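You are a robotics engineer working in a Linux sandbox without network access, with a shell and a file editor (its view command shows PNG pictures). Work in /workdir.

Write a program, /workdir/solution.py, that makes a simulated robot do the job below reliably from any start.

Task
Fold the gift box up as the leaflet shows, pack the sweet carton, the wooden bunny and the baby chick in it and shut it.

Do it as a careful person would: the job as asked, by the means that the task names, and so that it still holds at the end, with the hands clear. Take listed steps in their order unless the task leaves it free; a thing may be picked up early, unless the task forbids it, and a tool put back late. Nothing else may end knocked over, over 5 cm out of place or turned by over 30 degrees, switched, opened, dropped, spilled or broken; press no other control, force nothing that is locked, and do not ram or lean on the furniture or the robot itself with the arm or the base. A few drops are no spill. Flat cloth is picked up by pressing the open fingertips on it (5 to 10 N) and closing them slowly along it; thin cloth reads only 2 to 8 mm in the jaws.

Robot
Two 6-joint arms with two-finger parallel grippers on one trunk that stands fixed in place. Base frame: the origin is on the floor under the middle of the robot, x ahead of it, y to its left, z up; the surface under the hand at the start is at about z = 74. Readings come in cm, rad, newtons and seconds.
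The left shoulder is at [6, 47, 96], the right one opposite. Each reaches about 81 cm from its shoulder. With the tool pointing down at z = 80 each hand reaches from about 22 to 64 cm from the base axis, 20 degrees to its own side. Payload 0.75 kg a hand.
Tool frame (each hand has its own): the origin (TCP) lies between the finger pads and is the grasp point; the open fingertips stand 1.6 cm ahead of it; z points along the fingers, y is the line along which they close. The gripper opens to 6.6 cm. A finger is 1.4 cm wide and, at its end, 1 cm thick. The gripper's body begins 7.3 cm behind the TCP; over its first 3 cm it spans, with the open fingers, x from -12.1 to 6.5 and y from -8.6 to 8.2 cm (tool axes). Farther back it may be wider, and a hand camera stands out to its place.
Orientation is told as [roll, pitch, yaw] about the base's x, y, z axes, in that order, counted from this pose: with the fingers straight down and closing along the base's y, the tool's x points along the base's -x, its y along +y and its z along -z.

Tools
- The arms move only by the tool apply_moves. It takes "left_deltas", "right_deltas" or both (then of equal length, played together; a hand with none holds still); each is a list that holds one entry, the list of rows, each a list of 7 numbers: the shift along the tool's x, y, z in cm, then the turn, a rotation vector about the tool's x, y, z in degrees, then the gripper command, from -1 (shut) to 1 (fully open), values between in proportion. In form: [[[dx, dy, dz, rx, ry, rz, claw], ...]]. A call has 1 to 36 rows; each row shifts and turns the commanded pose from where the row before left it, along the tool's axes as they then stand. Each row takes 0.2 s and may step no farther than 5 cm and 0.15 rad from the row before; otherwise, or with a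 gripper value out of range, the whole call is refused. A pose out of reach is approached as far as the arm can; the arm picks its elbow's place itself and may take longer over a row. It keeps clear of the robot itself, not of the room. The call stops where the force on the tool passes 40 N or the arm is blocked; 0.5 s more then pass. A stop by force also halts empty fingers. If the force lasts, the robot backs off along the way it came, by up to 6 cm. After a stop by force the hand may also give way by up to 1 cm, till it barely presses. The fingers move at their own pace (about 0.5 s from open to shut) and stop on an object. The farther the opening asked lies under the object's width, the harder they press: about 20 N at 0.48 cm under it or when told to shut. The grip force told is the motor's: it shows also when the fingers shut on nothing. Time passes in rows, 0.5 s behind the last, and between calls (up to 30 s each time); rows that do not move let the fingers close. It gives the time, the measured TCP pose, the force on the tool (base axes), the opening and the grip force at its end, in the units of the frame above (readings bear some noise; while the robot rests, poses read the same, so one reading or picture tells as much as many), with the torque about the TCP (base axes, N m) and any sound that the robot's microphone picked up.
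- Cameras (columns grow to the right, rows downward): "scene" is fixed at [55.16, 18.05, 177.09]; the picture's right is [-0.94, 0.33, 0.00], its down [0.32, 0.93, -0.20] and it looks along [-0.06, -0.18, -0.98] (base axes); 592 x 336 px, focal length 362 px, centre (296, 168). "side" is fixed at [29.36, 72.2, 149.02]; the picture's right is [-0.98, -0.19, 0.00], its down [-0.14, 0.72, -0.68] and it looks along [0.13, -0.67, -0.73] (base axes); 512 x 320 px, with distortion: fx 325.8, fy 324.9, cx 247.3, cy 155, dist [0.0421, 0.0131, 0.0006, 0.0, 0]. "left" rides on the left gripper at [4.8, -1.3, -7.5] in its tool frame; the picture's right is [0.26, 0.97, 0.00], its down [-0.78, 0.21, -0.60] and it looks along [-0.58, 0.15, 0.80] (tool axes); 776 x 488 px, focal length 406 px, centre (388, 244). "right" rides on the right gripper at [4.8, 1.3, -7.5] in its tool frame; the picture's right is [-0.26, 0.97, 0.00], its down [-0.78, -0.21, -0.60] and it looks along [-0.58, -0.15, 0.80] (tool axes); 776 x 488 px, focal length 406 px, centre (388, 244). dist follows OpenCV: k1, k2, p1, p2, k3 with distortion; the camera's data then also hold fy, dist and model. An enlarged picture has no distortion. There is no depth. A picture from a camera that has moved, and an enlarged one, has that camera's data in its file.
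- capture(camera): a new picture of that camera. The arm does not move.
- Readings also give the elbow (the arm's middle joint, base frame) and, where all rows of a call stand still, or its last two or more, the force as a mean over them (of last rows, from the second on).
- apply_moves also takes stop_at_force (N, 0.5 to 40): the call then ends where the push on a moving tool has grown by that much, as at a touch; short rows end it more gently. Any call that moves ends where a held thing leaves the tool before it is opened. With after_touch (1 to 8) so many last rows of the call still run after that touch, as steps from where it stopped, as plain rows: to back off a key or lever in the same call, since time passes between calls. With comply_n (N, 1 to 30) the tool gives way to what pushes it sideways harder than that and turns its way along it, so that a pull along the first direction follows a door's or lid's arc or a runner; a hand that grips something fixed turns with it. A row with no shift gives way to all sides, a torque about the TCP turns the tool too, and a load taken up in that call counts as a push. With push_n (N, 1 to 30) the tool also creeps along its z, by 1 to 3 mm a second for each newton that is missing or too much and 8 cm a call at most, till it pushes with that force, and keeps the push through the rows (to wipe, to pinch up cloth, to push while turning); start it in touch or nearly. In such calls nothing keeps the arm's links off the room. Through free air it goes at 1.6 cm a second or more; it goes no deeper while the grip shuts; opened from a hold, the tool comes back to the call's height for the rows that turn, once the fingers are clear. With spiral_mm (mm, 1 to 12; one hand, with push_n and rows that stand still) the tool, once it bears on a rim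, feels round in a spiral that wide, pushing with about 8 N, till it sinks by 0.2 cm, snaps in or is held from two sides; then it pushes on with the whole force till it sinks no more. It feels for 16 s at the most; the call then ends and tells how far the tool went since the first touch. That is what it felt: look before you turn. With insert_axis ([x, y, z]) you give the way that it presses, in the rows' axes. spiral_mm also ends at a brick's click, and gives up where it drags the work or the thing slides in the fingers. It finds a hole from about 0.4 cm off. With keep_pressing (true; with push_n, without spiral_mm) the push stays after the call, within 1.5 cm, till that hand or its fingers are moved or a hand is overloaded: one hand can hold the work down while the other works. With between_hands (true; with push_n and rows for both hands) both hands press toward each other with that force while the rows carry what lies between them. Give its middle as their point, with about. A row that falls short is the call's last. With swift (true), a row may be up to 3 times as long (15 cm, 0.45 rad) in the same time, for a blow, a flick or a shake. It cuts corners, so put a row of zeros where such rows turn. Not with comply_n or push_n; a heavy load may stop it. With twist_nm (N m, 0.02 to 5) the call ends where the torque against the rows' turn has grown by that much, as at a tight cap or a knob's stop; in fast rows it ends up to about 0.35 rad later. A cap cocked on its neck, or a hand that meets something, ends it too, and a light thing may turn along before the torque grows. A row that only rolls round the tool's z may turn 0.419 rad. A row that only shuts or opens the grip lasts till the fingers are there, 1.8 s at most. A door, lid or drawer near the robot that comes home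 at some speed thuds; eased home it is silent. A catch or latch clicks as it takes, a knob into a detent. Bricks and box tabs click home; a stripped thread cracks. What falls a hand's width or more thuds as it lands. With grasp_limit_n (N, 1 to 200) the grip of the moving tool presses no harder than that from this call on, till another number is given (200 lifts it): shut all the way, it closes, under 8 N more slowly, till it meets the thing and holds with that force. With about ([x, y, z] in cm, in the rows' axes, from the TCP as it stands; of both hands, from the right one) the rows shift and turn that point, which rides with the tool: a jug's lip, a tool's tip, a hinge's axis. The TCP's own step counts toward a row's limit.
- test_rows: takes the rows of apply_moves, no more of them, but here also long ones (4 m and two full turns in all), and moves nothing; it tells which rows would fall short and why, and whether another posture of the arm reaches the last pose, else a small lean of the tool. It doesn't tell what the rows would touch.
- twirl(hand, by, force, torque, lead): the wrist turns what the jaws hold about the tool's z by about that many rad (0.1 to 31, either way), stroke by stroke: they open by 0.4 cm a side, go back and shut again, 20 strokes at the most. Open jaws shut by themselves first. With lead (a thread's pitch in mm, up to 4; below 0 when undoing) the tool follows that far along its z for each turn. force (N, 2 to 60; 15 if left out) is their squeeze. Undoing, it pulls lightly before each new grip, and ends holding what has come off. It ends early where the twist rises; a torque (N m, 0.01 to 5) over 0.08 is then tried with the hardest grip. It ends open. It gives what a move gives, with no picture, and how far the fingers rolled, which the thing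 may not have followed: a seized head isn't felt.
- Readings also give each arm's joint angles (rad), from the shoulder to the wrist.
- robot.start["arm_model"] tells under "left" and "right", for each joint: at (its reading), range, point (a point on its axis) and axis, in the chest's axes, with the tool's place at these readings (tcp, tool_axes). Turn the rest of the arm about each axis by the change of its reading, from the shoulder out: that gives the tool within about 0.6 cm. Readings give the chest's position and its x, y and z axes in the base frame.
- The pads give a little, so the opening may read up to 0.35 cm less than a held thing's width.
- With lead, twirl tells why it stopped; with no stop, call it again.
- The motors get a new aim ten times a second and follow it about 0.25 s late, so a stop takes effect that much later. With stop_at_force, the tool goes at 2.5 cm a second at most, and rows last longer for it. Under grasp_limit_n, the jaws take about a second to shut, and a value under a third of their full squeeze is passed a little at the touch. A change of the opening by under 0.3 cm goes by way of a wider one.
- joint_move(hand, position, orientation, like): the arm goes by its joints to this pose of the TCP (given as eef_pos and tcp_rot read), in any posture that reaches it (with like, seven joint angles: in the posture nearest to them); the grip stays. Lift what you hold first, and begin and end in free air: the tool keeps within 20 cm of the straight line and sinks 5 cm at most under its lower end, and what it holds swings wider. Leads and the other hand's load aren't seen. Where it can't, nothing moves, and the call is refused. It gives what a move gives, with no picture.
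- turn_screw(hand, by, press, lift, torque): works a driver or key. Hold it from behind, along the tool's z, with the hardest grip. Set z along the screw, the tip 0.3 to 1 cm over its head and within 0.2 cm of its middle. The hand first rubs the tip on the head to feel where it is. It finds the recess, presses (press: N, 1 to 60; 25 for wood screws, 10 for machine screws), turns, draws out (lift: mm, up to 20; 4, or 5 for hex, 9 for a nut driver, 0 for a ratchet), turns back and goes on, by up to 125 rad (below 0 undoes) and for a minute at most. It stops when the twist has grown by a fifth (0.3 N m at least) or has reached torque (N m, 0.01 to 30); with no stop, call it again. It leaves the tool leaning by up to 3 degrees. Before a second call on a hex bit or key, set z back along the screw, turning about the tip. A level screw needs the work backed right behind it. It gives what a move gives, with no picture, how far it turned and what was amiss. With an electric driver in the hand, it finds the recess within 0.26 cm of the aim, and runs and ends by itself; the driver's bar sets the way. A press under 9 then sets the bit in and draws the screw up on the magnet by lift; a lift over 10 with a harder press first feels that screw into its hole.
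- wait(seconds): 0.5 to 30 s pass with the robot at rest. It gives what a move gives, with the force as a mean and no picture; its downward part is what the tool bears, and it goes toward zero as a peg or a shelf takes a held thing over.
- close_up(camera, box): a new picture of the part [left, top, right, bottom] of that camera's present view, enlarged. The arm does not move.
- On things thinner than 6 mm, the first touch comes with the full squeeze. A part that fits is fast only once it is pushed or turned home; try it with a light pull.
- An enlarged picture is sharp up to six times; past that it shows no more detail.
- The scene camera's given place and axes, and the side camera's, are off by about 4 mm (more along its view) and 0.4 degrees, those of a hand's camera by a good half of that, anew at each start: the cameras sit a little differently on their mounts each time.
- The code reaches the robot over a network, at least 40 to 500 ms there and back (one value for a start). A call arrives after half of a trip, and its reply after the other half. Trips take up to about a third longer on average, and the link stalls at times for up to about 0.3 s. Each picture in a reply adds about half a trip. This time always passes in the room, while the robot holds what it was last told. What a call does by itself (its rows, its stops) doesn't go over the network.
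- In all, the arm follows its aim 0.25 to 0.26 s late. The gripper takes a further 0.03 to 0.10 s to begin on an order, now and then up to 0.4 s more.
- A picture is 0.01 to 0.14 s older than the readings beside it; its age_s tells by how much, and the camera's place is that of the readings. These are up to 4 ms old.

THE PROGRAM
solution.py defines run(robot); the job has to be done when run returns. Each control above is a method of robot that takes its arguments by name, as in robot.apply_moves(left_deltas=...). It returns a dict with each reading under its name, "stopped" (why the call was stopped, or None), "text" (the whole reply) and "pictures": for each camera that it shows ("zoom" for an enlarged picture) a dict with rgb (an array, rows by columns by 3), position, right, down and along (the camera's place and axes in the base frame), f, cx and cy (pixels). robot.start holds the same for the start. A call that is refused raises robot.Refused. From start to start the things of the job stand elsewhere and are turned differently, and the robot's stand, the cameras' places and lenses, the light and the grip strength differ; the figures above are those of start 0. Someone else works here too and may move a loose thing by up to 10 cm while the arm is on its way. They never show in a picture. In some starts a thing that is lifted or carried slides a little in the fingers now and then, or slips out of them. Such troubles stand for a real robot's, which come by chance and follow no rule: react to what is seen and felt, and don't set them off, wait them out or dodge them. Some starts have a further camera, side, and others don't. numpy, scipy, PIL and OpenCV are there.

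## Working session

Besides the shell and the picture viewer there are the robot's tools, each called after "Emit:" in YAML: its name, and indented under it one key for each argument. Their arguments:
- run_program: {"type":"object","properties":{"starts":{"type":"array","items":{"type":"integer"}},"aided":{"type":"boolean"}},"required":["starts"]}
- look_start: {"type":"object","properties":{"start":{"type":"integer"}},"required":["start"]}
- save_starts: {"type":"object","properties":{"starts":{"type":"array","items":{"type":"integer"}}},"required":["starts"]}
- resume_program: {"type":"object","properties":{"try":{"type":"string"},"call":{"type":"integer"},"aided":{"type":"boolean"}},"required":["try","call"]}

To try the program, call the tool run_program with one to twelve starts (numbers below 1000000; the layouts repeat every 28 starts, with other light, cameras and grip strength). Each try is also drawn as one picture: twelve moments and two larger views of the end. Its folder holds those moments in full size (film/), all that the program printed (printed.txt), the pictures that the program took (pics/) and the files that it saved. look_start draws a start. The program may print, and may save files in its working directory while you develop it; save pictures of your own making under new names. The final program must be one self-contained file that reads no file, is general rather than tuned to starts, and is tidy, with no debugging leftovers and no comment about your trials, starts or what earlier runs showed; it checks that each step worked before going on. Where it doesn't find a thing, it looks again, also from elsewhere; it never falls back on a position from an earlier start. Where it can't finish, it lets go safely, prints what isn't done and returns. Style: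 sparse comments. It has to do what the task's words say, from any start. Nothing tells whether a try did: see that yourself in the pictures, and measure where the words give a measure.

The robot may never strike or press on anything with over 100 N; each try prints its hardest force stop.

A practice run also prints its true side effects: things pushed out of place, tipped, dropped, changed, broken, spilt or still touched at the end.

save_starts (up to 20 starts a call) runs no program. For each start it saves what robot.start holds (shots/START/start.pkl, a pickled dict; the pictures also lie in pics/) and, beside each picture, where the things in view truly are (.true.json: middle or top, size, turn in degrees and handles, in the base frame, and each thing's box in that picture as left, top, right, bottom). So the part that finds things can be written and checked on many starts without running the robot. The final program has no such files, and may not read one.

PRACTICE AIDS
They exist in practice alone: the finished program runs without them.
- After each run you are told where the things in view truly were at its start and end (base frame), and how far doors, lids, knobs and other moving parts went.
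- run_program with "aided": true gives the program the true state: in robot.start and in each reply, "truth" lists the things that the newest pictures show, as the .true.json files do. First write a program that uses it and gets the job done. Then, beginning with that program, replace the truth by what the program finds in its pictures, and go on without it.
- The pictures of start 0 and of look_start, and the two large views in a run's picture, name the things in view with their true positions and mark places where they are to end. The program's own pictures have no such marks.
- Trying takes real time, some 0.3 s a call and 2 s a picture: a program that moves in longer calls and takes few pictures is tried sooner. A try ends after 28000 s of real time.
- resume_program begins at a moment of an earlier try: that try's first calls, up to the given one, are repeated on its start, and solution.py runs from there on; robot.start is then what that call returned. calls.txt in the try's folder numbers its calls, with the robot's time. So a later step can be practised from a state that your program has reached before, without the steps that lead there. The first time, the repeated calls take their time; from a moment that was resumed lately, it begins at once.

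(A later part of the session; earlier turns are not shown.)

```bash
cd /workdir && cat m_task.py dev.py fake.py solution.py lg
```

```text
from m_cal import *
from dev import *


def polar(angle):
    return np.cos(np.radians(angle)), np.sin(np.radians(angle))


class Folder(Eyes):
    def st(self, tag, h=None):
        o = []
        if h:
            a = self.arms[h]
            o = [self.box.local(a.pose[0]) + [0, 0, .1], 'e', a.pose[0] - a.goal[0], a.force.round(0), 'q4 %.1f' % a.q[4]]
        log(self.robot.n, tag, *o, short(self), (self.reply.get('stopped') or '')[:90])

    def look(self, **guess):
        self.picture('scene'); self.picture('side')
        self.box = true_box(self)

    def shot(self, *cams):
        for c in cams or ('side',):
            self.zoom(c, self.box.point([[x, y, z] for x in (-10, 12) for y in (-15, 15) for z in (0, 12)]))

    def at(self, h, x, y, z):
        """A place by the box, with y toward that hand's side and z from the table."""
        return self.box.point([x, SIDE[h] * y, z - CARD / 2])

    def along(self, h, x, y, z):
        return self.box.vector([x, SIDE[h] * y, z])

    def stance(self, h, ahead, out, camera):
        """Tool axes that lean toward the lid and to the hand's own side, its camera turned inward from the lid; degrees."""
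        z = -unit(self.along(h, np.tan(np.radians(ahead)), np.tan(np.radians(out)), 1))
        c, s = polar(camera)
        return tool_axes(z, np.cross(self.along(h, c, -s, 0), z))

    def choose(self, h, options, plan):
        """The earliest option that keeps well clear. plan gives its waypoints, each with the box as it then stands."""
        arm, best, clouds = self.arms[h], (-np.inf, None, None), {}
        for n, option in enumerate(options):
            if best[0] > 1.5 - 0.02 * n:
                break
            room, q = 1.5, None
            for (p, R, grip, *_), box, touched in plan(*option):
                q, miss = (self.posture(arm, p, R), 0) if q is None else arm.ik(p, R, q)
                if q is None or miss > 0.01 or np.minimum(q - arm.limits[:, 0], arm.limits[:, 1] - q).min() < 0.12 or q[2] < 0.42:
                    room = -np.inf
                    break
                key = (box.state.tobytes(), touched)
                if key not in clouds:
                    clouds[key] = self.obstacles(h, box, touched), self.obstacles(h, box)
                room = min(room, clearance(arm, q, grip, clouds[key][0], 2), clearance(arm, q, grip, clouds[key][1], 6), 0.9 + 2 * abs(q[4]))
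                if room - 0.02 * n < best[0]:
                    break
            if room - 0.02 * n > best[0]:
                best = (room - 0.02 * n, room, option)
        if best[0] == -np.inf or best[1] < -0.4:
            raise Failed(f"the {h} hand finds no room to work")
        log('   chose', h, best[2], round(best[1], 1))
        return best[2]

    def hold(self, h, spots, stances, force, grip=-1, boxes=()):
        """Presses the blank on the table, clear of the box as it will stand meanwhile."""
        def pose(spot, stance):
            R = self.stance(h, *stance)
            return self.at(h, *spot, CARD) + Z * (0.7 * abs(R[2, 0]) + (1.0 + gap_of(grip) / 2) * abs(R[2, 1])), R
        flat = tuple(name for name in NAMES if self.box.R[INDEX[name]][2, 2] > 0.98)
        p, R = pose(*self.choose(h, [(spot, stance) for stance in stances for spot in spots],
                                 lambda *o: [(way(*pose(*o), grip), box, flat if box is self.box else ("floor",)) for box in (self.box, *boxes)]))
        self.travel(h, p + 1.2 * Z, R, grip)
        self.move(h, way(p, speed=4), way(push=-force / 2 * Z), way(push=-force * Z))
        self.st('hold', h)

    def hold_flap(self, h, force, boxes=()):
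        self.hold(h, [(0, 18), (0, 19.5)], [(0, out, camera) for out, camera in ((17, -90), (35, 90), (25, -90), (25, 90), (45, 90), (10, -90))], force, 1, boxes)

    def unhold(self, h):
        self.move(h, way(), way(self.arms[h].goal[0] + 1.5 * Z, speed=6))

    def catch_edge(self, h, edge, inward, R):
        """Sets the shut fingertips on the table beside an edge. Gives their offset from the edge when they bear on it."""
        arm = self.arms[h]
        offset = -inward * (0.7 * abs(R[:, 0] @ inward) + 1.0 * abs(R[:, 1] @ inward)) + Z * (0.7 * abs(R[2, 0]) + 1.0 * abs(R[2, 1]))
        spot = edge + offset - 0.6 * inward
        self.travel(h, spot + 1.0 * Z, R, -1)
        self.settle(h)
        self.move(h, way(spot, speed=3), way(push=-5 * Z))
        self.st('down', h)
        offset[2] = arm.pose[0][2] - TABLE
        self.move(h, way(edge + offset, push=4 * inward - 1.5 * Z, speed=1.5), way(push=4 * inward))
        self.st('caught', h)
        return offset

    def lift_back(self, h):
        g = OTHER[h]
        self.hold(g, [(3, 0), (3, 3), (1, 3)], [(ahead, out, 30) for out in (20, 30, 40) for ahead in (-25, -35)], 20, boxes=[self.box.folded({"back": 60, "lid": 11})])
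        inward = self.along(h, 0, -1, 0)
        R = self.stance(h, -5, -6, 0)
        offset = self.catch_edge(h, self.at(h, 23.8, 7.84, 0), inward, R)
        def arc(angles, speed):
            return [way(self.at(h, WIDE + 18.45 * c, 7.84, 18.45 * s) + offset, push=4 * inward, speed=speed) for c, s in map(polar, angles)]
        self.move(h, *arc((0.5, 1, 2, 3, 5), 2)); self.st('5', h)
        self.move(h, *arc(range(10, 66, 5), 8)); self.st('65', h)
        self.call('wait', seconds=4)
        self.move(h, *arc(range(60, 39, -5), 10), way(), way(arc([40], 0)[0][0] - 3 * inward, speed=5)); self.st('off', h)
        self.unhold(g)

    def bend_back(self, h, angle):
        g = OTHER[h]
        self.hold_flap(g, 12, [self.box.folded({"back": a, "lid": 9}) for a in (60, 90, 120, angle)])
        start = self.box["back"] - 12
        def spot(a, y):
            c, s = polar(a)
            return self.at(h, WIDE + 18.6 * c + 0.9 * s, y, 18.6 * s - 0.9 * c)
        def plan(*stance):
            R = self.stance(h, *stance)
            return [(way(spot(start, 11), R, -1), self.box, ())] + [(way(spot(a + 6, 5.6), R, -1), self.box.folded({"back": a, "lid": 9}), ("tuck", "lid")) for a in (60, 90, 120, angle)]
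        R = self.stance(h, *self.choose(h, [(ahead, out, camera) for camera in (0, 30, 90) for out in (35, 25) for ahead in (0, 10, -10)], plan))
        self.travel(h, spot(start, 11), R, -1)
        angles = np.linspace(start, angle + 6, 16)
        self.move(h, way(spot(start, 6.8), speed=8), *[way(spot(a, 5.6), speed=12) for a in angles[1:]]); self.st('over', h)
        self.call('wait', seconds=8); self.st('held', h); self.shot()
        self.move(h, *[way(spot(a, 5.6), speed=12) for a in np.linspace(angle, 75, 8)], way(spot(72, 11))); self.st('off', h)

    def over_arc(self, h, R, a):
        """Where the fingertips stand when they bear on the front wall at this fold."""
        c, s = polar(a)
        r, high = (5.98, min(5.98 * s, 4.9)) if a < 90 else (4.9, 4.9 * s)
        forward = self.box.vector(X)
        half = 0.7 * R[:, 0] * np.sign(R[:, 0] @ forward)
        return self.at(h, -WIDE - r * c - 0.1 * s, 4.5, high + 0.1 * (1 - c)) - half

    def fold_front(self, h, angle):
        forward = self.box.vector(X)
        lean = lambda a: self.stance(h, np.interp(a, (50, 130), (6, -12)), 0, 180)
        offset = self.catch_edge(h, self.at(h, -11.33, 4.5, 0), forward, lean(0))
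        error = (self.at(h, -11.33, 4.5, 0) + offset - self.over_arc(h, lean(0), 0)) * Z
        def arc(angles, speed):
            return [way(self.over_arc(h, lean(a), a) + error, lean(a), push=np.interp(a, (45, 75), (4, 0)) * (polar(a)[0] * forward - polar(a)[1] * Z), speed=speed) for a in angles]
        self.move(h, *arc((1.5, 3, 6, 10, 15), 2)); self.st('15', h)
        self.move(h, *arc(np.linspace(22, angle, 17), 5)); self.st('over', h)
        self.call('wait', seconds=8); self.st('held', h); self.shot()
        self.move(h, *arc(np.linspace(angle, 90, 6), 8), way(self.at(h, -7.5, 4.5, 5)), way(self.at(h, -7.5, 4.5, 8))); self.st('off', h)

    def fold_ear(self, h, wall, angle):
        name, d = f"{h} {wall} ear", 1 if wall == "back" else -1
        def spot(R, a):
            box = self.box.folded({name: a})
            n = -box.vector(Z, name)
            return box.point([d * 7.8, SIDE[h] * (EAR_AT + 3.7), 0], name) + n * (0.1 + 0.7 * abs(R[:, 0] @ n) + 1.0 * abs(R[:, 1] @ n))
        start = self.box[name] - 25
        def plan(*stance):
            R = self.stance(h, *stance)
            return [(way(spot(R, start), R, -1), self.box, ())] + [(way(spot(R, a), R, -1), self.box.folded({name: a}), (name,)) for a in np.linspace(start + 25, angle, 5)]
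        stances = [(0, 10, 180), (-10, 10, 180), (-10, 20, 180), (-10, 0, 180), (-20, 20, 90), (-20, 30, 90), (-30, 20, 30)] if d < 0 else []
        stances += [(ahead, out, camera) for out in (35, 45, 25) for ahead in (-30, -20, -40) for camera in (90, 135, 180, 45)]
        R = self.stance(h, *self.choose(h, stances, plan))
        self.travel(h, spot(R, start), R, -1)
        self.move(h, *[way(spot(R, a), speed=6) for a in np.linspace(start, angle, 16)[1:]]); self.st('over', h)
        self.call('wait', seconds=8); self.st('held', h); self.shot()
        self.move(h, *[way(spot(R, a), speed=8) for a in np.linspace(angle, 65, 7)[1:]]); self.st('off', h)
import pickle, numpy as np, time
np.set_printoptions(precision=2,suppress=True,linewidth=200)
class Spy:
    def __init__(s,robot,n=0):
        s.r=robot;s.start=robot.start;s.Refused=robot.Refused;s.n=n;s.log=[];s.truth={}
        s.take(robot.start)
    def take(s,r):
        for t in r.get('truth') or []: s.truth[t['name']]=t
    def __getattr__(s,k):
        if k.startswith('__'): raise AttributeError(k)
        def f(**a):
            s.n+=1
            r=getattr(s.r,k)(**a); s.take(r)
            s.log.append((s.n,k,a,{x:y for x,y in r.items() if x not in('pictures',)}))
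            return r
        return f
def ckpt(M,name=''):
    rb=M.robot;M.robot=None;rp=M.reply;M.reply=None
    pickle.dump((M,rb.n),open(f'ck_{rb.n}.pkl','wb'));M.robot=rb;M.reply=rp
    print('CKPT',name,rb.n)
def restore(robot,path,cls=None):
    M,n=pickle.load(open('/workdir/runs/'+path,'rb'));M.robot=Spy(robot,n);M.reply=robot.start
    for a in M.arms.values():
        if not hasattr(a,'push'): a.push=np.zeros(3)
        if not hasattr(a,'doubt'): a.doubt=np.tile(np.diag([0.002, 0.005]) ** 2, (6, 1, 1))
    if not hasattr(M,'things'): M.things=np.zeros((0,3))
    if cls: M.__class__=cls
    return M
import builtins
def log(*a):
    with open('log.txt','a') as f: print(*a,file=f)
def ang(M,*names):
    T=M.robot.truth
    key=lambda n:'gift box '+{'front':'front wall','back':'back wall','tuck':'tuck flap'}.get(n,n.replace('outer','outer wall').replace('inner','inner wall').replace('top','wall top').replace('wing','lid wing'))
    return ' '.join(f"{n}={T[key(n)]['now']:.0f}" if key(n) in T else f'{n}=?' for n in names)
def boxs(M):
    t=M.robot.truth.get('gift box');return t and f"box{t['centre']} {t['yaw']+90:.0f} t{t['tilt']}"
def wrap(f):
    def run(robot):
        import traceback
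        H={}
        try: f(robot,H)
        except Exception: print(traceback.format_exc()[-900:])
        finally:
            if 'M' in H: ckpt(H['M'],'end'); pickle.dump(H['M'].robot.log,open('calls.pkl','wb'))
    return run

def upright(R,h):
    """the one of the two half turns about z that is nearer to the arm's natural roll"""
    nat=np.array([-.64,.77 if h=='left' else -.77,0])
    return R if R[:,0]@nat-R[2,0]*0>0 else R@np.diag([-1,-1,1])
class Ex:
    def __init__(s,M): s.M=M
    def P(s,x,y,z): return s.M.box.point([x,y,z-.1])
    def A(s,al,x):
        from m_core import unit
        z=unit(s.M.box.vector(al));x=s.M.box.vector(x);x=unit(x-z*(z@x));return np.column_stack([x,np.cross(z,x),z])
    def st(s,tag,*n,h='lr'):
        M=s.M;o=[]
        for k,a in M.arms.items():
            if k[0] in h:o+=[k[0].upper(),M.box.local(a.pose[0])+[0,0,.1],a.force.round(0)]
        log(M.robot.n,tag,*o,ang(M,*n),boxs(M),(M.reply.get('stopped') or '')[:90])

def tkey(n): return 'gift box '+{'front':'front wall','back':'back wall','tuck':'tuck flap'}.get(n,n.replace('outer','outer wall').replace('inner','inner wall').replace('top','wall top').replace('wing','lid wing'))
def true_box(M):
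    from m_box import Box,NAMES
    T=M.robot.truth;b=T['gift box'];yaw=b['yaw']+90
    return Box([*b['centre'][:2],yaw]+[T[tkey(n)]['now'] if tkey(n) in T else 0 for n in NAMES[1:]])
def short(M):
    T=M.robot.truth;g=lambda n:f"{T[tkey(n)]['now']:.0f}" if tkey(n) in T else '?'
    b=T.get('gift box',{})
    return f"F{g('front')} B{g('back')} L{g('lid')} T{g('tuck')} "+' '.join(h[0]+':e'+g(h+' front ear')+','+g(h+' back ear')+' s'+g(h+' outer')+','+g(h+' top')+','+g(h+' inner')+' w'+g(h+' wing') for h in('left','right'))+f" {b.get('centre')} {b.get('yaw',0)+90:.0f} t{b.get('tilt')}"
"""offline dry run of solution.py: ideal robot, checks reach / row limits"""
import sys,pickle,os,importlib.util,numpy as np
sys.path.insert(0,'/workdir');os.makedirs('/tmp/fk',exist_ok=True);os.chdir('/tmp/fk');open('log.txt','w')
import m_task,dev,m_motion
from m_task import *
def call(self,name,**a):
    self.robot.n+=1;self.reply={'stopped':None}
    for k,v in a.items():
        if k.endswith('_deltas'):
            r=np.array(v[0]);assert np.linalg.norm(r[:,:3],axis=1).max()<5 and np.radians(np.linalg.norm(r[:,3:6],axis=1).max())<.15,r
    T[0]+=a.get('seconds',.7)+.2*max([len(v[0]) for k,v in a.items() if k.endswith('_deltas')]+[0])
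    return self.reply
T=[0];op=Motion.play
def play(self,plans,**a):
    op(self,plans,**a)
    for h,s in plans.items():
        arm=self.arms[h];arm.q=arm.q_goal.copy();o=self.arms[OTHER[h]]
        oc=arm_cloud(o,o.q_goal+o.offset,o.grip)
        c=min(clearance(arm,q,g,oc,2) for q,g,_ in s);Q=np.array([q for q,_,_ in s])
        print(self.robot.n,h[0],len(s),'clr %.1f'%c,'q4 %.2f..%.2f'%(Q[:,4].min(),Q[:,4].max()),'dq %.2f'%np.abs(np.diff(Q,axis=0)).max(initial=0),arm.q.round(1),self.box.local(arm.goal[0]).round(1))
Motion.call=call;Motion.play=play
def look(self,**g): self.box=self.box.folded({k.replace('_',' '):v for k,v in g.items()})
Folder.look=look;m_task.log=print
for n in('shot','picture','st'): setattr(Folder,n,lambda *a,**k:None)
class R: start={};Refused=Exception
spec=importlib.util.spec_from_file_location('s','/workdir/solution.py');m=importlib.util.module_from_spec(spec);spec.loader.exec_module(m);m.run(R());print('time',T)
import sys; sys.path.insert(0,'/workdir')
from m_task import *
@wrap
def run(robot,H):
    M=H['M']=restore(robot,'007_start5/ck_28.pkl',Folder)
    M.look()
    M.lift_back('left');M.look(back=30)
    M.bend_back('left',143);M.look(back=86);ckpt(M)
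    M.fold_front('left',147);M.look(front=88);ckpt(M)
    M.fold_ear('left','front',155);M.look(left_front_ear=92)
    M.fold_ear('left','back',155);M.look(left_back_ear=92);ckpt(M)
    M.unhold('right');M.hold_flap('left',12)
    M.fold_ear('right','front',155);M.look(right_front_ear=92)
    M.fold_ear('right','back',155);M.look(right_back_ear=92)
    M.unhold('left');M.park('left');M.park('right');M.look();M.shot('side','scene')
#!/bin/bash
d=$(ls -d /workdir/runs/* | tail -1); n=$(basename $d | cut -c1-3)
for r in /workdir/runs/${n}_*; do echo $r; cat $r/log.txt | cut -c1-${1:-220}; done; date +%T
```

```bash
cd /workdir && cat m_vision.py m_cal.py lib0.py; ls runs; ls start0/pics v | head -80
```

```text
from m_box import *

# ---------------------------------------------------------------- pictures


def sample(image, uv, outside=0.0):
    return map_coordinates(image, [uv[..., 1] - 0.5, uv[..., 0] - 0.5], order=1, cval=outside)


class View:
    def __init__(self, picture, pose=None):
        self.rgb = picture["rgb"]
        self.f, self.centre = picture["f"], np.array([picture["cx"], picture["cy"]])
        self.size = np.array(self.rgb.shape[1::-1])
        self.p, self.R = pose or told_pose(picture)
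        smooth = cv2.GaussianBlur(self.rgb.astype(np.float32), (0, 0), 0.8)
        r, g, b = np.moveaxis(smooth, 2, 0)
        self.smooth = smooth
        self.magenta = r + b - 2 * g
        self.light = np.log(g + 8)
        lr, lb = np.log((r + 6) / (g + 6)), np.log((b + 6) / (g + 6))
        self.pink = ((lr + lb > 0.17) & (lr > 0.1) & (r > 45)).astype(np.float32)
        self.wood = ((lb < -0.13) & (lr + lb < 0.1) & (r > 50)).astype(np.float32)

    def project(self, P, pose=None):
        p, R = pose or (self.p, self.R)
        d = (np.asarray(P, float) - p) @ R
        return self.centre + self.f * d[..., :2] / np.maximum(d[..., 2:], 0.1)

    def rays(self, uv):
        d = (np.asarray(uv, float) - self.centre) / self.f
        return np.concatenate([d, np.ones_like(d[..., :1])], -1) @ self.R.T

    def on_level(self, uv, z):
        d = self.rays(uv)
        return self.p + d * (z - self.p[2]) / d[..., 2:]


def told_pose(picture):
    axes = np.column_stack([picture["right"], picture["down"], picture["along"]])
    return np.array(picture["position"], float), Rotation.from_matrix(axes).as_matrix()


def shifted(pose, d):
    return pose[0] + d[:3], rot(d[3:]) @ pose[1]


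def find_blank(view):
    """Matches the flat blank's shape to the pink on the table. Gives the box and the share of it that is seen."""
    cells = 2
    gx, gy = np.meshgrid(np.arange(-20, 100, 1 / cells), np.arange(-70, 80, 1 / cells), indexing="ij")
    uv = view.project(np.dstack([gx, gy, np.full(gx.shape, TABLE + CARD)]))
    pink, wood = sample(view.pink, uv), sample(view.wood, uv)
    tx, ty = np.meshgrid(*[np.arange(-30 * cells, 30 * cells + 1) / cells] * 2, indexing="ij")
    best = (-np.inf,)
    for yaw in range(-180, 180, 3):
        c, s = np.cos(np.radians(yaw)), np.sin(np.radians(yaw))
        shape = (label_at(c * tx + s * ty, c * ty - s * tx) >= 0).astype(np.float32)
        score = cv2.matchTemplate(pink - wood, shape, cv2.TM_CCORR) / shape.sum()
        i, j = np.unravel_index(score.argmax(), score.shape)
        if score[i, j] > best[0]:
            best = (score[i, j], gx[i, j] + 30, gy[i, j] + 30, yaw)
    return flat_box(*best[1:]), best[0]


def seen_edges(view, box):
    """The box's edge points in sight: index, side of the card, pixel, outward normal, what lies beyond."""
    k = np.arange(len(EDGE_AT))
    R = box.R[EDGE_PANEL]
    P = box.edges(k, np.zeros(len(k)))
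    along, out = np.einsum("nij,nj->ni", R, EDGE_ALONG), np.einsum("nij,nj->ni", R, EDGE_OUT)
    u = view.project(P)
    t = view.project(P + 0.01 * along) - u
    n = unit(np.c_[t[:, 1], -t[:, 0]] + 1e-12)
    n *= np.where(((view.project(P + 0.01 * out) - u) * n).sum(1) < 0, -1, 1)[:, None]
    lift = CARD / 2 * np.sign(((view.project(P + 0.01 * R[:, :, 2]) - u) * n).sum(1))
    lift = np.where(LIFT, lift, CARD / 2 * np.sign(((view.p - P) * R[:, :, 2]).sum(1)))
    depth = (P - view.p) @ view.R[:, 2]
    reach = (0.3 * view.f / np.maximum(depth, 1))[:, None]
    first = box.cast(view.p, view.rays(u - 0.3 * reach * n))[1]
    inside = box.cast(view.p, view.rays(u - reach * n))[0]
    beyond = box.cast(view.p, view.rays(u + reach * n))[0]
    ok = (depth > 3) & (first > depth - 0.5) & (inside >= 0) & (u > 4).all(1) & (u < view.size - 4).all(1)
    ok &= np.linalg.norm(t, axis=1) > 0.3 * 0.01 * view.f / np.maximum(depth, 1)
    k, lift = k[ok], lift[ok]
    return k, lift, view.project(box.edges(k, lift)), n[ok], beyond[ok]


LIFT = True


def nearest_step(strength, t, reach):
    """Where along each line the strongest step lies, near ones preferred."""
    j = (strength * np.exp(-0.5 * (t / reach) ** 2)).argmax(1)
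    w = np.where(np.abs(np.arange(len(t)) - j[:, None]) <= 2, np.maximum(strength, 0) ** 2, 0)
    return w @ t / (w.sum(1) + 1e-9), strength[np.arange(len(j)), j] > 0


def outline_points(view, u, n, reach, beyond):
    t = np.arange(-reach - 3, reach + 3.01, 0.5)
    line = u[:, None] + n[:, None] * t[:, None]
    pink, other, m = sample(view.pink, line), sample(beyond, line), sample(view.magenta, line)
    strength = np.where((pink[:, :-12] > 0.9) & (other[:, 12:] > 0.9), m[:, 4:-8] - m[:, 8:-4], 0)
    d, ok = nearest_step(strength, t[6:-6], reach)
    return u + n * d[:, None], ok


def locate_camera(view, box, search):
    """Fits the camera's pose to the flat blank. Gives the pose and its covariance, or None."""
    told = (view.p, view.R)
    d = np.zeros(6)
    flat = np.flatnonzero(label_at(*(EDGE_AT + 0.9 * EDGE_OUT).T[:2]) < 0)
    if search:
        score = cv2.GaussianBlur(view.pink - view.wood, (0, 0), 4)
        inner, outer = (box.point(EDGE_AT[flat[::2]] + s * EDGE_OUT[flat[::2]]) for s in (-0.9, 0.9))
        shifts = np.stack(np.meshgrid(*[np.arange(-search, search + 1, 5)] * 2), -1).reshape(-1, 1, 2)
        best = -np.inf
        for roll in np.radians(np.arange(-10, 11, 2.5)):
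            for ahead in (-2, 0, 2):
                trial = np.r_[ahead * view.R[:, 2], roll * view.R[:, 2]]
                pose = shifted(told, trial)
                s = (sample(score, view.project(inner, pose) + shifts) - sample(score, view.project(outer, pose) + shifts)).sum(1)
                if s.max() > best:
                    best, (du, dv) = s.max(), shifts[s.argmax(), 0] / view.f
                    d = trial + np.r_[0, 0, 0, dv * view.R[:, 0] - du * view.R[:, 1]]
    for reach in (20, 16, 12, 8, 5, 3, 3):
        view.p, view.R = shifted(told, d)
        k, lift, u, n, _ = seen_edges(view, box)
        target, ok = outline_points(view, u, n, reach, view.wood)
        ok &= np.isin(k, flat)
        if ok.sum() < 40:
            return None
        P, target, n = box.edges(k[ok], lift[ok]), target[ok], n[ok]
        fit = least_squares(lambda d: np.r_[((view.project(P, shifted(told, d)) - target) * n).sum(1), 0.1 * d[:3]],
                            d, loss="cauchy", f_scale=max(0.5, reach / 6))
        d = fit.x
    if np.median(np.abs(fit.fun)) > 0.5 or np.percentile(np.abs(fit.fun), 85) > 1.2:
        return None
    view.p, view.R = shifted(told, d)
    view.quality = (int(ok.sum()), np.median(np.abs(fit.fun)).round(3))
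    return (view.p, view.R), 0.4 ** 2 * np.linalg.inv(fit.jac.T @ fit.jac)
from m_vision import *
from m_motion import *

# ---------------------------------------------------------------- calibration



def pose_error(a, b):
    return np.r_[a[0] - b[0], cv2.Rodrigues(a[1] @ b[1].T)[0].ravel()]


def adjust(arms, fixed, sightings):
    """Fits the joints' offsets, the cameras' mounts and the blank's places to camera poses seen in the blank's frame.

    A sighting is (camera, joint readings, number of the blank's place, box as assumed, pose, covariance)."""
    places = sorted({s[2] for s in sightings})
    first = [next(s[3] for s in sightings if s[2] == k).state[:3] for k in places]
    cameras = list(HANDS) + list(fixed)
    noise = np.diag([0.03] * 3 + [0.001] * 3) ** 2
    whiten = [np.linalg.inv(np.linalg.cholesky(s[5] + noise)) for s in sightings]
    spread = np.r_[np.tile([0.02, 0.02, 0.03, 0.06, 0.06, 0.06], 2), np.tile([0.15] * 3 + [0.004] * 3, 2),
                   np.tile([0.5] * 3 + [0.007] * 3, len(fixed)), np.tile([5, 5, 10], len(places))]

    def parts(x):
        x = x * spread
        n = 12 + 6 * len(cameras)
        return dict(zip(HANDS, x[:12].reshape(2, 6))), dict(zip(cameras, x[12:n].reshape(-1, 6))), x[n:].reshape(-1, 3) + first

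    def residuals(x):
        offsets, mounts, blanks = parts(x)
        out = []
        for (name, q, k, box, seen, _), W in zip(sightings, whiten):
            if name in arms:
                p, R = arms[name].fk(q + offsets[name])
                mount = shifted(arms[name].told_mount, mounts[name])
                p, R = p + R @ mount[0], R @ mount[1]
            else:
                p, R = shifted(fixed[name], mounts[name])
            bx, by, yaw = blanks[places.index(k)]
            back = turn(Z, box.state[2] - yaw)
            out.append(W @ pose_error((back @ (p - [bx, by, 0]) + [*box.state[:2], 0], back @ R), seen))
        return np.r_[np.concatenate(out), x]

    fit = least_squares(residuals, np.zeros(len(spread)))
    fit = least_squares(residuals, fit.x, loss="soft_l1", f_scale=2.0)
    offsets, mounts, blanks = parts(fit.x)
    for h, arm in arms.items():
        arm.offset = offsets[h]
        arm.mount = shifted(arm.told_mount, mounts[h])
    misses = np.linalg.norm(fit.fun[:6 * len(sightings)].reshape(-1, 6), axis=1)
    return {name: shifted(fixed[name], mounts[name]) for name in fixed}, flat_box(*blanks[-1]), misses, mounts


class Eyes(Motion):
    def __init__(self, robot):
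        super().__init__(robot)
        self.told = {name: told_pose(pic) for name, pic in robot.start["pictures"].items() if name not in HANDS}
        self.lenses = {name: View(robot.start["pictures"][name]) for name in self.told}
        self.fixed = dict(self.told)
        self.sightings = []
        self.place = 0
        self.box = None

    def picture(self, name):
        pic = self.call("capture", camera=name)["pictures"][name]
        return View(pic, self.arms[name].camera() if name in HANDS else self.fixed[name])

    def zoom(self, name, points, margin=6):
        """An enlarged picture of a fixed camera that holds these points, or None if they are out of its view."""
        lens = self.lenses[name]
        uv = lens.project(points, self.fixed[name])
        lo, hi = uv.min(0) - margin, uv.max(0) + margin
        span = lens.size * np.clip(((hi - lo) / lens.size).max(), 1 / 6, 1)
        if ((lo + hi) / 2 < 0).any() or ((lo + hi) / 2 > lens.size).any():
            return None
        lo = np.clip((lo + hi - span) / 2, 0, lens.size - span)
        pic = self.call("close_up", camera=name, box=[int(round(v)) for v in (*lo, *(lo + span))])["pictures"]["zoom"]
        return View(pic, self.fixed[name])

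    def park_pose(self, h):
        return np.array([29, SIDE[h] * 50, 100.0]), turn(Z, -SIDE[h] * 20) @ DOWN

    def sight(self, name):
        view = self.picture(name) if name in HANDS else self.zoom(name, self.box.point(EDGE_AT))
        found = view and locate_camera(view, self.box, 100 if name in HANDS else 20)
        if found:
            self.sightings.append((name, self.arms[name].q.copy() if name in HANDS else None, self.place, self.box, *found))
        return bool(found)

    def viewpoint(self, h, yaw, lean, roll, distance):
        """A pose from which the hand's camera looks at the blank's middle."""
        arm, s = self.arms[h], SIDE[h]
        R = turn(Z, -s * yaw) @ turn(Y, -lean) @ turn(X, -s * roll) @ DOWN
        aim = R @ arm.mount[1] @ unit([0, -0.15, 1])
        p = self.box.point([5, 0, 0]) - distance * aim - R @ arm.mount[0]
        return p + Z * max(0, TABLE + 12 - p[2]), R, 1.0

    def calibrate(self):
        for h in HANDS:
            arm = self.arms[h]
            for spec in ((45, -10, 0, 33), (10, -15, 25, 33), (45, 10, 15, 30), (85, 5, -10, 33), (110, -15, -25, 33), (60, -25, -25, 30), (30, -20, -15, 36), (0, 5, 30, 30)):
                p, R, g = self.viewpoint(h, *spec)
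                if arm.ik(p, R, arm.q + arm.offset)[1] > 0.01 or np.linalg.norm(p - 19.5 * R[:, 2] - arm.points[1]) > 58:
                    print('skip', h, spec)
                    continue
                self.move(**{h: [(p, R, g)]})
                print(h, spec, p, self.sight(h), arm.pose[0] - arm.goal[0], (arm.q - arm.q_goal) * 1000, arm.lead * 1000)
            self.move(**{h: [self.park_pose(h)]})
        self.fixed, self.box, misses, mounts = adjust(self.arms, self.told, self.sightings)
        print(misses, self.box.state[:3], [np.degrees(a.offset) for a in self.arms.values()], {k: (v[:3], np.degrees(v[3:])) for k, v in mounts.items()})
import numpy as np, json
from scipy.spatial.transform import Rotation as Rot
R0=np.diag([-1.,1,-1])
def rot_of(rpy): return Rot.from_euler('xyz',rpy).as_matrix()@R0
import cv2, pickle, glob
def load(run,name):
    c=json.load(open(f'{run}/pics/{name}.json')); c={k:(np.array(v) if isinstance(v,list) else v) for k,v in c.items()}
    c['rgb']=cv2.imread(f'{run}/pics/{name}.png')[:,:,::-1].copy(); return c
def proj(c,P):
    d=np.asarray(P,float)-c['position']; z=d@c['along']
    x=d@c['right']/z; y=d@c['down']/z
    if 'dist' in c:
        k=c['dist']; r2=x*x+y*y; s=1+k[0]*r2+k[1]*r2**2+k[4]*r2**3
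        x,y=x*s+2*k[2]*x*y+k[3]*(r2+2*x*x),y*s+k[2]*(r2+2*y*y)+2*k[3]*x*y
    return np.stack([c['cx']+c['f']*x,c['cy']+c.get('fy',c['f'])*y],-1)
def rect(c,o,yaw,xr,yr,ppc,z=74.2):
    xs=np.arange(xr[1],xr[0],-1/ppc); ys=np.arange(yr[1],yr[0],-1/ppc)
    X,Y=np.meshgrid(xs,ys,indexing='ij'); cs,sn=np.cos(yaw),np.sin(yaw)
    P=np.stack([o[0]+cs*X-sn*Y,o[1]+sn*X+cs*Y,X*0+z],-1)
    uv=(proj(c,P)-.5).astype(np.float32)
    return cv2.remap(c['rgb'],uv[...,0],uv[...,1],cv2.INTER_CUBIC)
def truth(s):
    T={}
    for f in glob.glob(f'shots/{s}/pics/*.true.json'):
        for t in json.load(open(f))['things']: T[t['name']]=t
    return T
def save(n,im): cv2.imwrite('v/'+n+'.png',im[:,:,::-1])
def tile(a,n):
    a=list(a)
    while len(a)%n: a.append(a[0]*0)
    return np.vstack([np.hstack(a[i:i+n]) for i in range(0,len(a),n)])
003_start10
004_start0
005_start0
006_start5
007_start3
007_start5
008_start5
009_start5
010_start5
011_start5
012_start5
013_start5
014_start5
015_start5
016_start5
start0/pics:
000_left.json
000_left.png
000_right.json
000_right.png
000_scene.json
000_scene.png
000_side.json
000_side.png

v:
a.png
b.png
sc0.png
sc12.png
sc24.png
```

View /workdir/start0/pics/000_side.png

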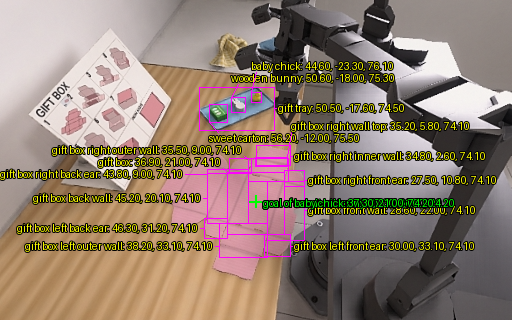

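Emit:
resume_program:
  try: "007_start5"
  call: 28
  aided: true

```text
start 5: the program ran to its end; ended at 103 s after 20 calls; force stops 1, the hardest at 41 N; side effects: gift box right inner is still touched; picture: runs/017_start5/film.png
truly, at the start (base frame, cm): gift box middle [34.9, 8.1, 74.1], turned -87.0 degrees; sweet carton middle [54.2, -16.2, 75.5], turned -12.0 degrees; gift box inside top [35.3, 8.1, 74.2], turned -87.0 degrees; wooden bunny middle [52.9, -24.3, 75.3], turned -102.0 degrees; baby chick middle [50.8, -32.0, 76.1], turned -12.0 degrees; gift box right inner wall middle [35.8, -10.4, 74.1], turned to 0.0 degrees (shut 90.0, open 0.0); gift box right wall top middle [35.6, -7.2, 74.1], turned to 0.0 degrees (shut 90.0, open 0.0); gift box right outer wall middle [35.5, -4.0, 74.1], turned to -0.0 degrees (shut 90.0, open 0.0); gift tray middle [52.5, -24.0, 74.5], turned -12.0 degrees; gift box right back ear middle [43.6, -2.7, 74.1], turned to 0.0 degrees (shut 90.0, open 0.0); gift box right front ear middle [27.2, -3.5, 74.1], turned to -0.0 degrees (shut 90.0, open 0.0); gift box front wall middle [26.6, 7.7, 74.1], turned to 0.0 degrees (shut 90.0, open 0.0); gift box right lid wing middle [52.1, -1.6, 74.1], turned to 0.0 degrees (shut 90.0, open 0.0); gift box left front ear middle [26.2, 18.9, 74.1], turned to -0.0 degrees (shut 90.0, open 0.0); gift box left outer wall middle [34.3, 20.2, 74.1], turned to -0.0 degrees (shut 90.0, open 0.0); gift box back wall middle [43.2, 8.5, 74.1], turned to -0.0 degrees (shut 90.0, open 0.0)
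truly, at the end (base frame, cm): gift box middle [34.9, 8.0, 74.1], turned -88.0 degrees; sweet carton middle [54.2, -16.2, 75.5], turned -12.0 degrees; gift box inside top [35.3, 8.0, 74.2], turned -88.0 degrees; wooden bunny middle [52.9, -24.3, 75.3], turned -102.0 degrees; baby chick middle [50.8, -32.0, 76.1], turned -12.0 degrees; gift box right inner wall middle [35.5, -10.5, 74.1], turned to 0.1 degrees (shut 90.0, open 0.0); gift box right wall top middle [35.4, -7.3, 74.1], turned to -0.1 degrees (shut 90.0, open 0.0); gift box left lid wing middle [51.1, 19.1, 76.0], turned to 0.0 degrees (shut 90.0, open 0.0); gift box right outer wall middle [35.3, -4.1, 74.1], turned to -0.0 degrees (shut 90.0, open 0.0); gift box tuck flap middle [59.1, 8.8, 77.2], turned to -0.0 degrees (shut 90.0, open 0.0); gift box right front ear middle [27.1, -3.4, 74.1], turned to 0.0 degrees (shut 90.0, open 0.0); gift box right back ear middle [43.4, -2.9, 74.6], turned to 0.0 degrees (shut 90.0, open 0.0); gift box lid middle [51.3, 8.6, 76.0], turned to -1.7 degrees (shut 90.0, open 0.0); gift box left back ear middle [42.6, 19.5, 74.6], turned to 0.0 degrees (shut 90.0, open 0.0); gift box back wall middle [43.2, 8.3, 74.6], turned to 10.5 degrees (shut 90.0, open 0.0); gift box right lid wing middle [51.8, -1.9, 76.0], turned to 0.0 degrees (shut 90.0, open 0.0)
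truly, parts that move: gift box right inner wall turns from 90 (shut) to 0 (open) degrees: 0 at the start, 0 to 0.1 on the way, 0.1 at the end; gift box right wall top turns from 90 (shut) to 0 (open) degrees: 0 at the start, -0.1 to 0 on the way, -0.1 at the end; gift box right outer wall turns from 90 (shut) to 0 (open) degrees: -0 at the start, -0 to 0.2 on the way, -0 at the end; gift box right back ear turns from 90 (shut) to 0 (open) degrees: 0 at the start, 0 to 0 on the way, 0 at the end; gift box right front ear turns from 90 (shut) to 0 (open) degrees: -0 at the start, -0 to -0 on the way, 0 at the end; gift box front wall turns from 90 (shut) to 0 (open) degrees: 0 at the start, 0 to 0.1 on the way, 0.1 at the end; gift box right lid wing turns from 90 (shut) to 0 (open) degrees: 0 at the start, 0 to 0 on the way, 0 at the end; gift box left front ear turns from 90 (shut) to 0 (open) degrees: -0 at the start, -0 to -0 on the way, 0 at the end
Traceback (most recent call last):
  File "/workdir/dev.py", line 42, in run
    try: f(robot,H)
         ~^^^^^^^^^
  File "solution.py", line 8, in run
    M.bend_back('left',143);M.look(back=86);ckpt(M)
    ~~~~~~~~~~~^^^^^^^^^^^^
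  File "/workdir/m_task.py", line 120, in bend_back
    self.travel(h, spot(start, 11), R, -1)
    ~~~~~~~~~~~^^^^^^^^^^^^^^^^^^^^^^^^^^^
  File "/workdir/m_motion.py", line 137, in travel
    raise Failed(f"the {h} hand was stopped on its way")
m_core.Failed: the left hand was stopped on its way

CKPT end 48
```

```bash
cd /workdir && ./lg
```

```text
/workdir/runs/017_start5
   chose right ((3, 0), (-25, 20, 30)) 1.5
32 hold [3.12 0.21 0.78] e [0.11 0.21 0.15] [ 3.  3. 21.] q4 0.6 F-0 B0 L-0 T? l:e0,0 s0,-0,0 w? r:e0,0 s0,-0,? w? [34.9, 8.1, 74.1] 3 t0 
37 down [23.64  9.48  0.26] e [-0.16  0.03  0.09] [-2.  0. 12.] q4 1.3 F-0 B0 L-0 T-0 l:e0,0 s0,-0,0 w-0 r:e0,0 s0,-0,? w? [34.9, 8.1, 74.1] 3 t0 
38 caught [23.56  8.2   0.52] e [-0.2  -0.65  0.26] [-8.  9.  1.] q4 1.4 F0 B1 L0 T-0 l:e0,0 s0,-0,0 w0 r:e0,0 s0,-0,? w? [34.9, 8.1, 74.1] 2 t0 
39 5 [23.49  8.07  1.91] e [-0.19 -0.78  0.04] [10. -2. -3.] q4 1.4 F0 B4 L2 T-1 l:e0,0 s0,-0,0 w0 r:e0,0 s0,-0,? w? [34.9, 8.1, 74.1] 2 t0 
40 65 [12.46  7.67 17.4 ] e [-0.62 -1.2   0.42] [ 4. -4. -2.] q4 1.4 F0 B10 L-2 T-1 l:e0,0 s0,-0,0 w0 r:e0,0 s0,-0,? w? [34.9, 8.1, 74.1] 2 t0 
42 off [19.66 11.98 12.38] e [0.16 0.15 0.26] [ 6. -4.  0.] q4 1.3 F0 B10 L-2 T-1 l:e0,0 s0,-0,0 w0 r:e0,0 s0,-0,? w? [34.9, 8.1, 74.1] 2 t0 
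   chose right ((0, 19.5), (0, 17, -90)) 1.5
47 hold [ -0.23 -19.56   0.45] e [-0.23 -0.07  0.05] [-2. -2. 18.] q4 0.6 F0 B10 L-2 T-0 l:e0,0 s0,-0,0 w0 r:e0,0 s-0,-0,0 w0 [34.9, 8.0, 74.1] 2 t0 
   chose left (0, 25, 0) 0.1
10:07:57
```

View /workdir/runs/017_start5/film.png

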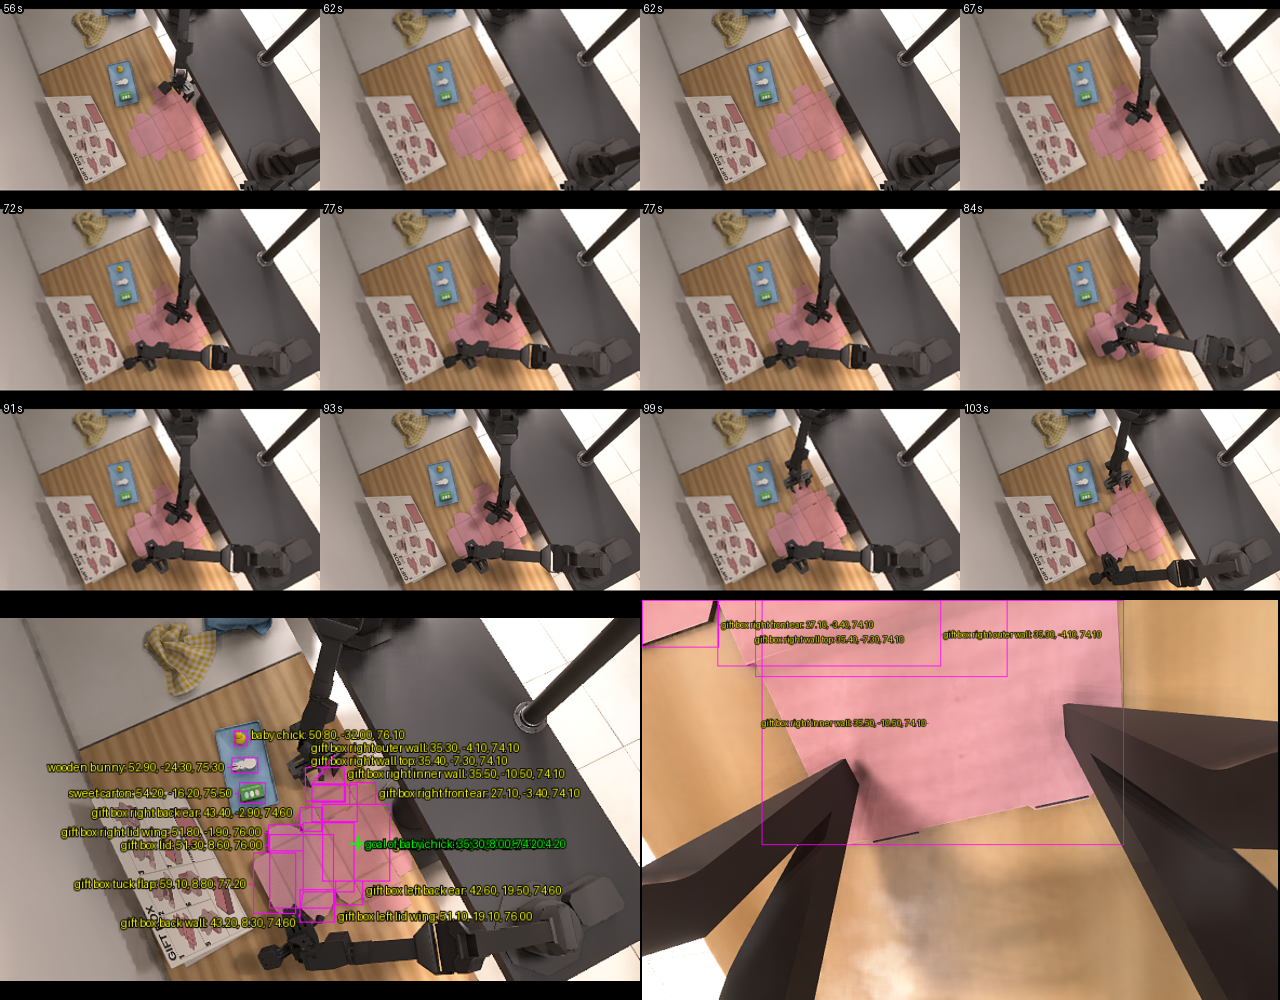

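```bash
cd /workdir && cat runs/017_start5/calls.txt | tail -22 | cut -c1-250; cat runs/016_start5/log.txt | cut -c1-200; ls runs/017_start5 runs/017_start5/film
```

```text
27 55.7 s capture
28 61.6 s apply_moves
29 61.7 s capture
30 61.9 s capture
31 66.8 s apply_moves
32 68.2 s apply_moves
33 72.0 s apply_moves
34 72.8 s apply_moves
35 73.6 s apply_moves
36 74.5 s apply_moves
37 75.7 s apply_moves
38 77.1 s apply_moves
39 78.9 s apply_moves
40 84.4 s apply_moves
41 89.0 s wait
42 91.4 s apply_moves
43 92.5 s apply_moves
44 92.6 s capture
45 92.7 s capture
46 98.7 s apply_moves
47 100.1 s apply_moves
48 102.5 s apply_moves
32 hold [ 3.62 -1.87  0.74] e [0.12 0.14 0.1 ] [ 2.  1. 20.] q4 0.5 F-0 B0 L-0 T? l:e-0,0 s0,0,0 w? r:e0,0 s0,-0,-0 w0 [34.9, 8.1, 74.1] 3 t0 
33 above [23.89  9.04  0.85] e [ 0.11 -0.4  -0.31] [-6.  5.  1.] q4 1.4 F-0 B0 L-0 T-0 l:e-0,0 s0,0,0 w-0 r:e0,0 s0,-0,-0 w0 [34.9, 8.1, 74.1] 3 t0 
36 settled [23.76  9.43  1.24] e [-0.04 -0.01  0.08] [ 5. -3. -2.] q4 1.3 F-0 B0 L-0 T-0 l:e-0,0 s0,0,0 w-0 r:e0,0 s0,-0,-0 w0 [34.9, 8.1, 74.1] 3 t0 
37 down [23.71  9.5   0.28] e [-0.09  0.05  0.11] [-2.  1. 10.] q4 1.3 F-0 B0 L-0 T-0 l:e-0,0 s0,0,0 w-0 r:e0,0 s0,-0,-0 w0 [34.9, 8.1, 74.1] 3 t0 
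38 caught [23.59  8.22  0.37] e [-0.18 -0.63  0.09] [-1.  3. -0.] q4 1.4 F-0 B0 L-0 T-0 l:e-0,0 s0,0,0 w-0 r:e0,0 s0,-0,-0 w0 [34.9, 8.1, 74.1] 2 t0 
39 5 [23.47  8.18  1.91] e [-0.23 -0.68  0.02] [ 8. -2. -2.] q4 1.4 F-0 B4 L2 T-1 l:e-0,0 s0,0,0 w-0 r:e0,0 s0,-0,-0 w0 [34.9, 8.1, 74.1] 2 t0 
40 25 [21.56  8.19  7.98] e [-0.47 -0.68 -0.09] [ 8. -3. -2.] q4 1.4 F-0 B18 L11 T-0 l:e-0,0 s0,0,0 w-0 r:e0,0 s0,-0,-0 w0 [34.9, 8.1, 74.1] 2 t0 
41 45 [18.04  8.16 13.05] e [-0.32 -0.7  -0.27] [ 7. -3. -2.] q4 1.4 F-0 B37 L11 T-0 l:e-0,0 s0,0,0 w-0 r:e0,0 s0,-0,-0 w0 [34.9, 8.1, 74.1] 2 t0 
44 off [18.43 11.98 14.47] e [0.02 0.14 0.15] [ 7. -4. -1.] q4 1.4 F-0 B12 L-2 T-0 l:e-0,0 s0,0,0 w-0 r:e0,0 s0,-0,-0 w-0 [35.0, 8.1, 74.1] 2 t0 
runs/017_start5:
calls.pkl
calls.txt
ck_48.pkl
film
film.png
log.txt
pics
printed.txt
solution.py

runs/017_start5/film:
00_56s.png
01_62s.png
02_62s.png
03_67s.png
04_72s.png
05_77s.png
06_77s.png
07_84s.png
08_91s.png
09_93s.png
10_99s.png
11_103s.png
```

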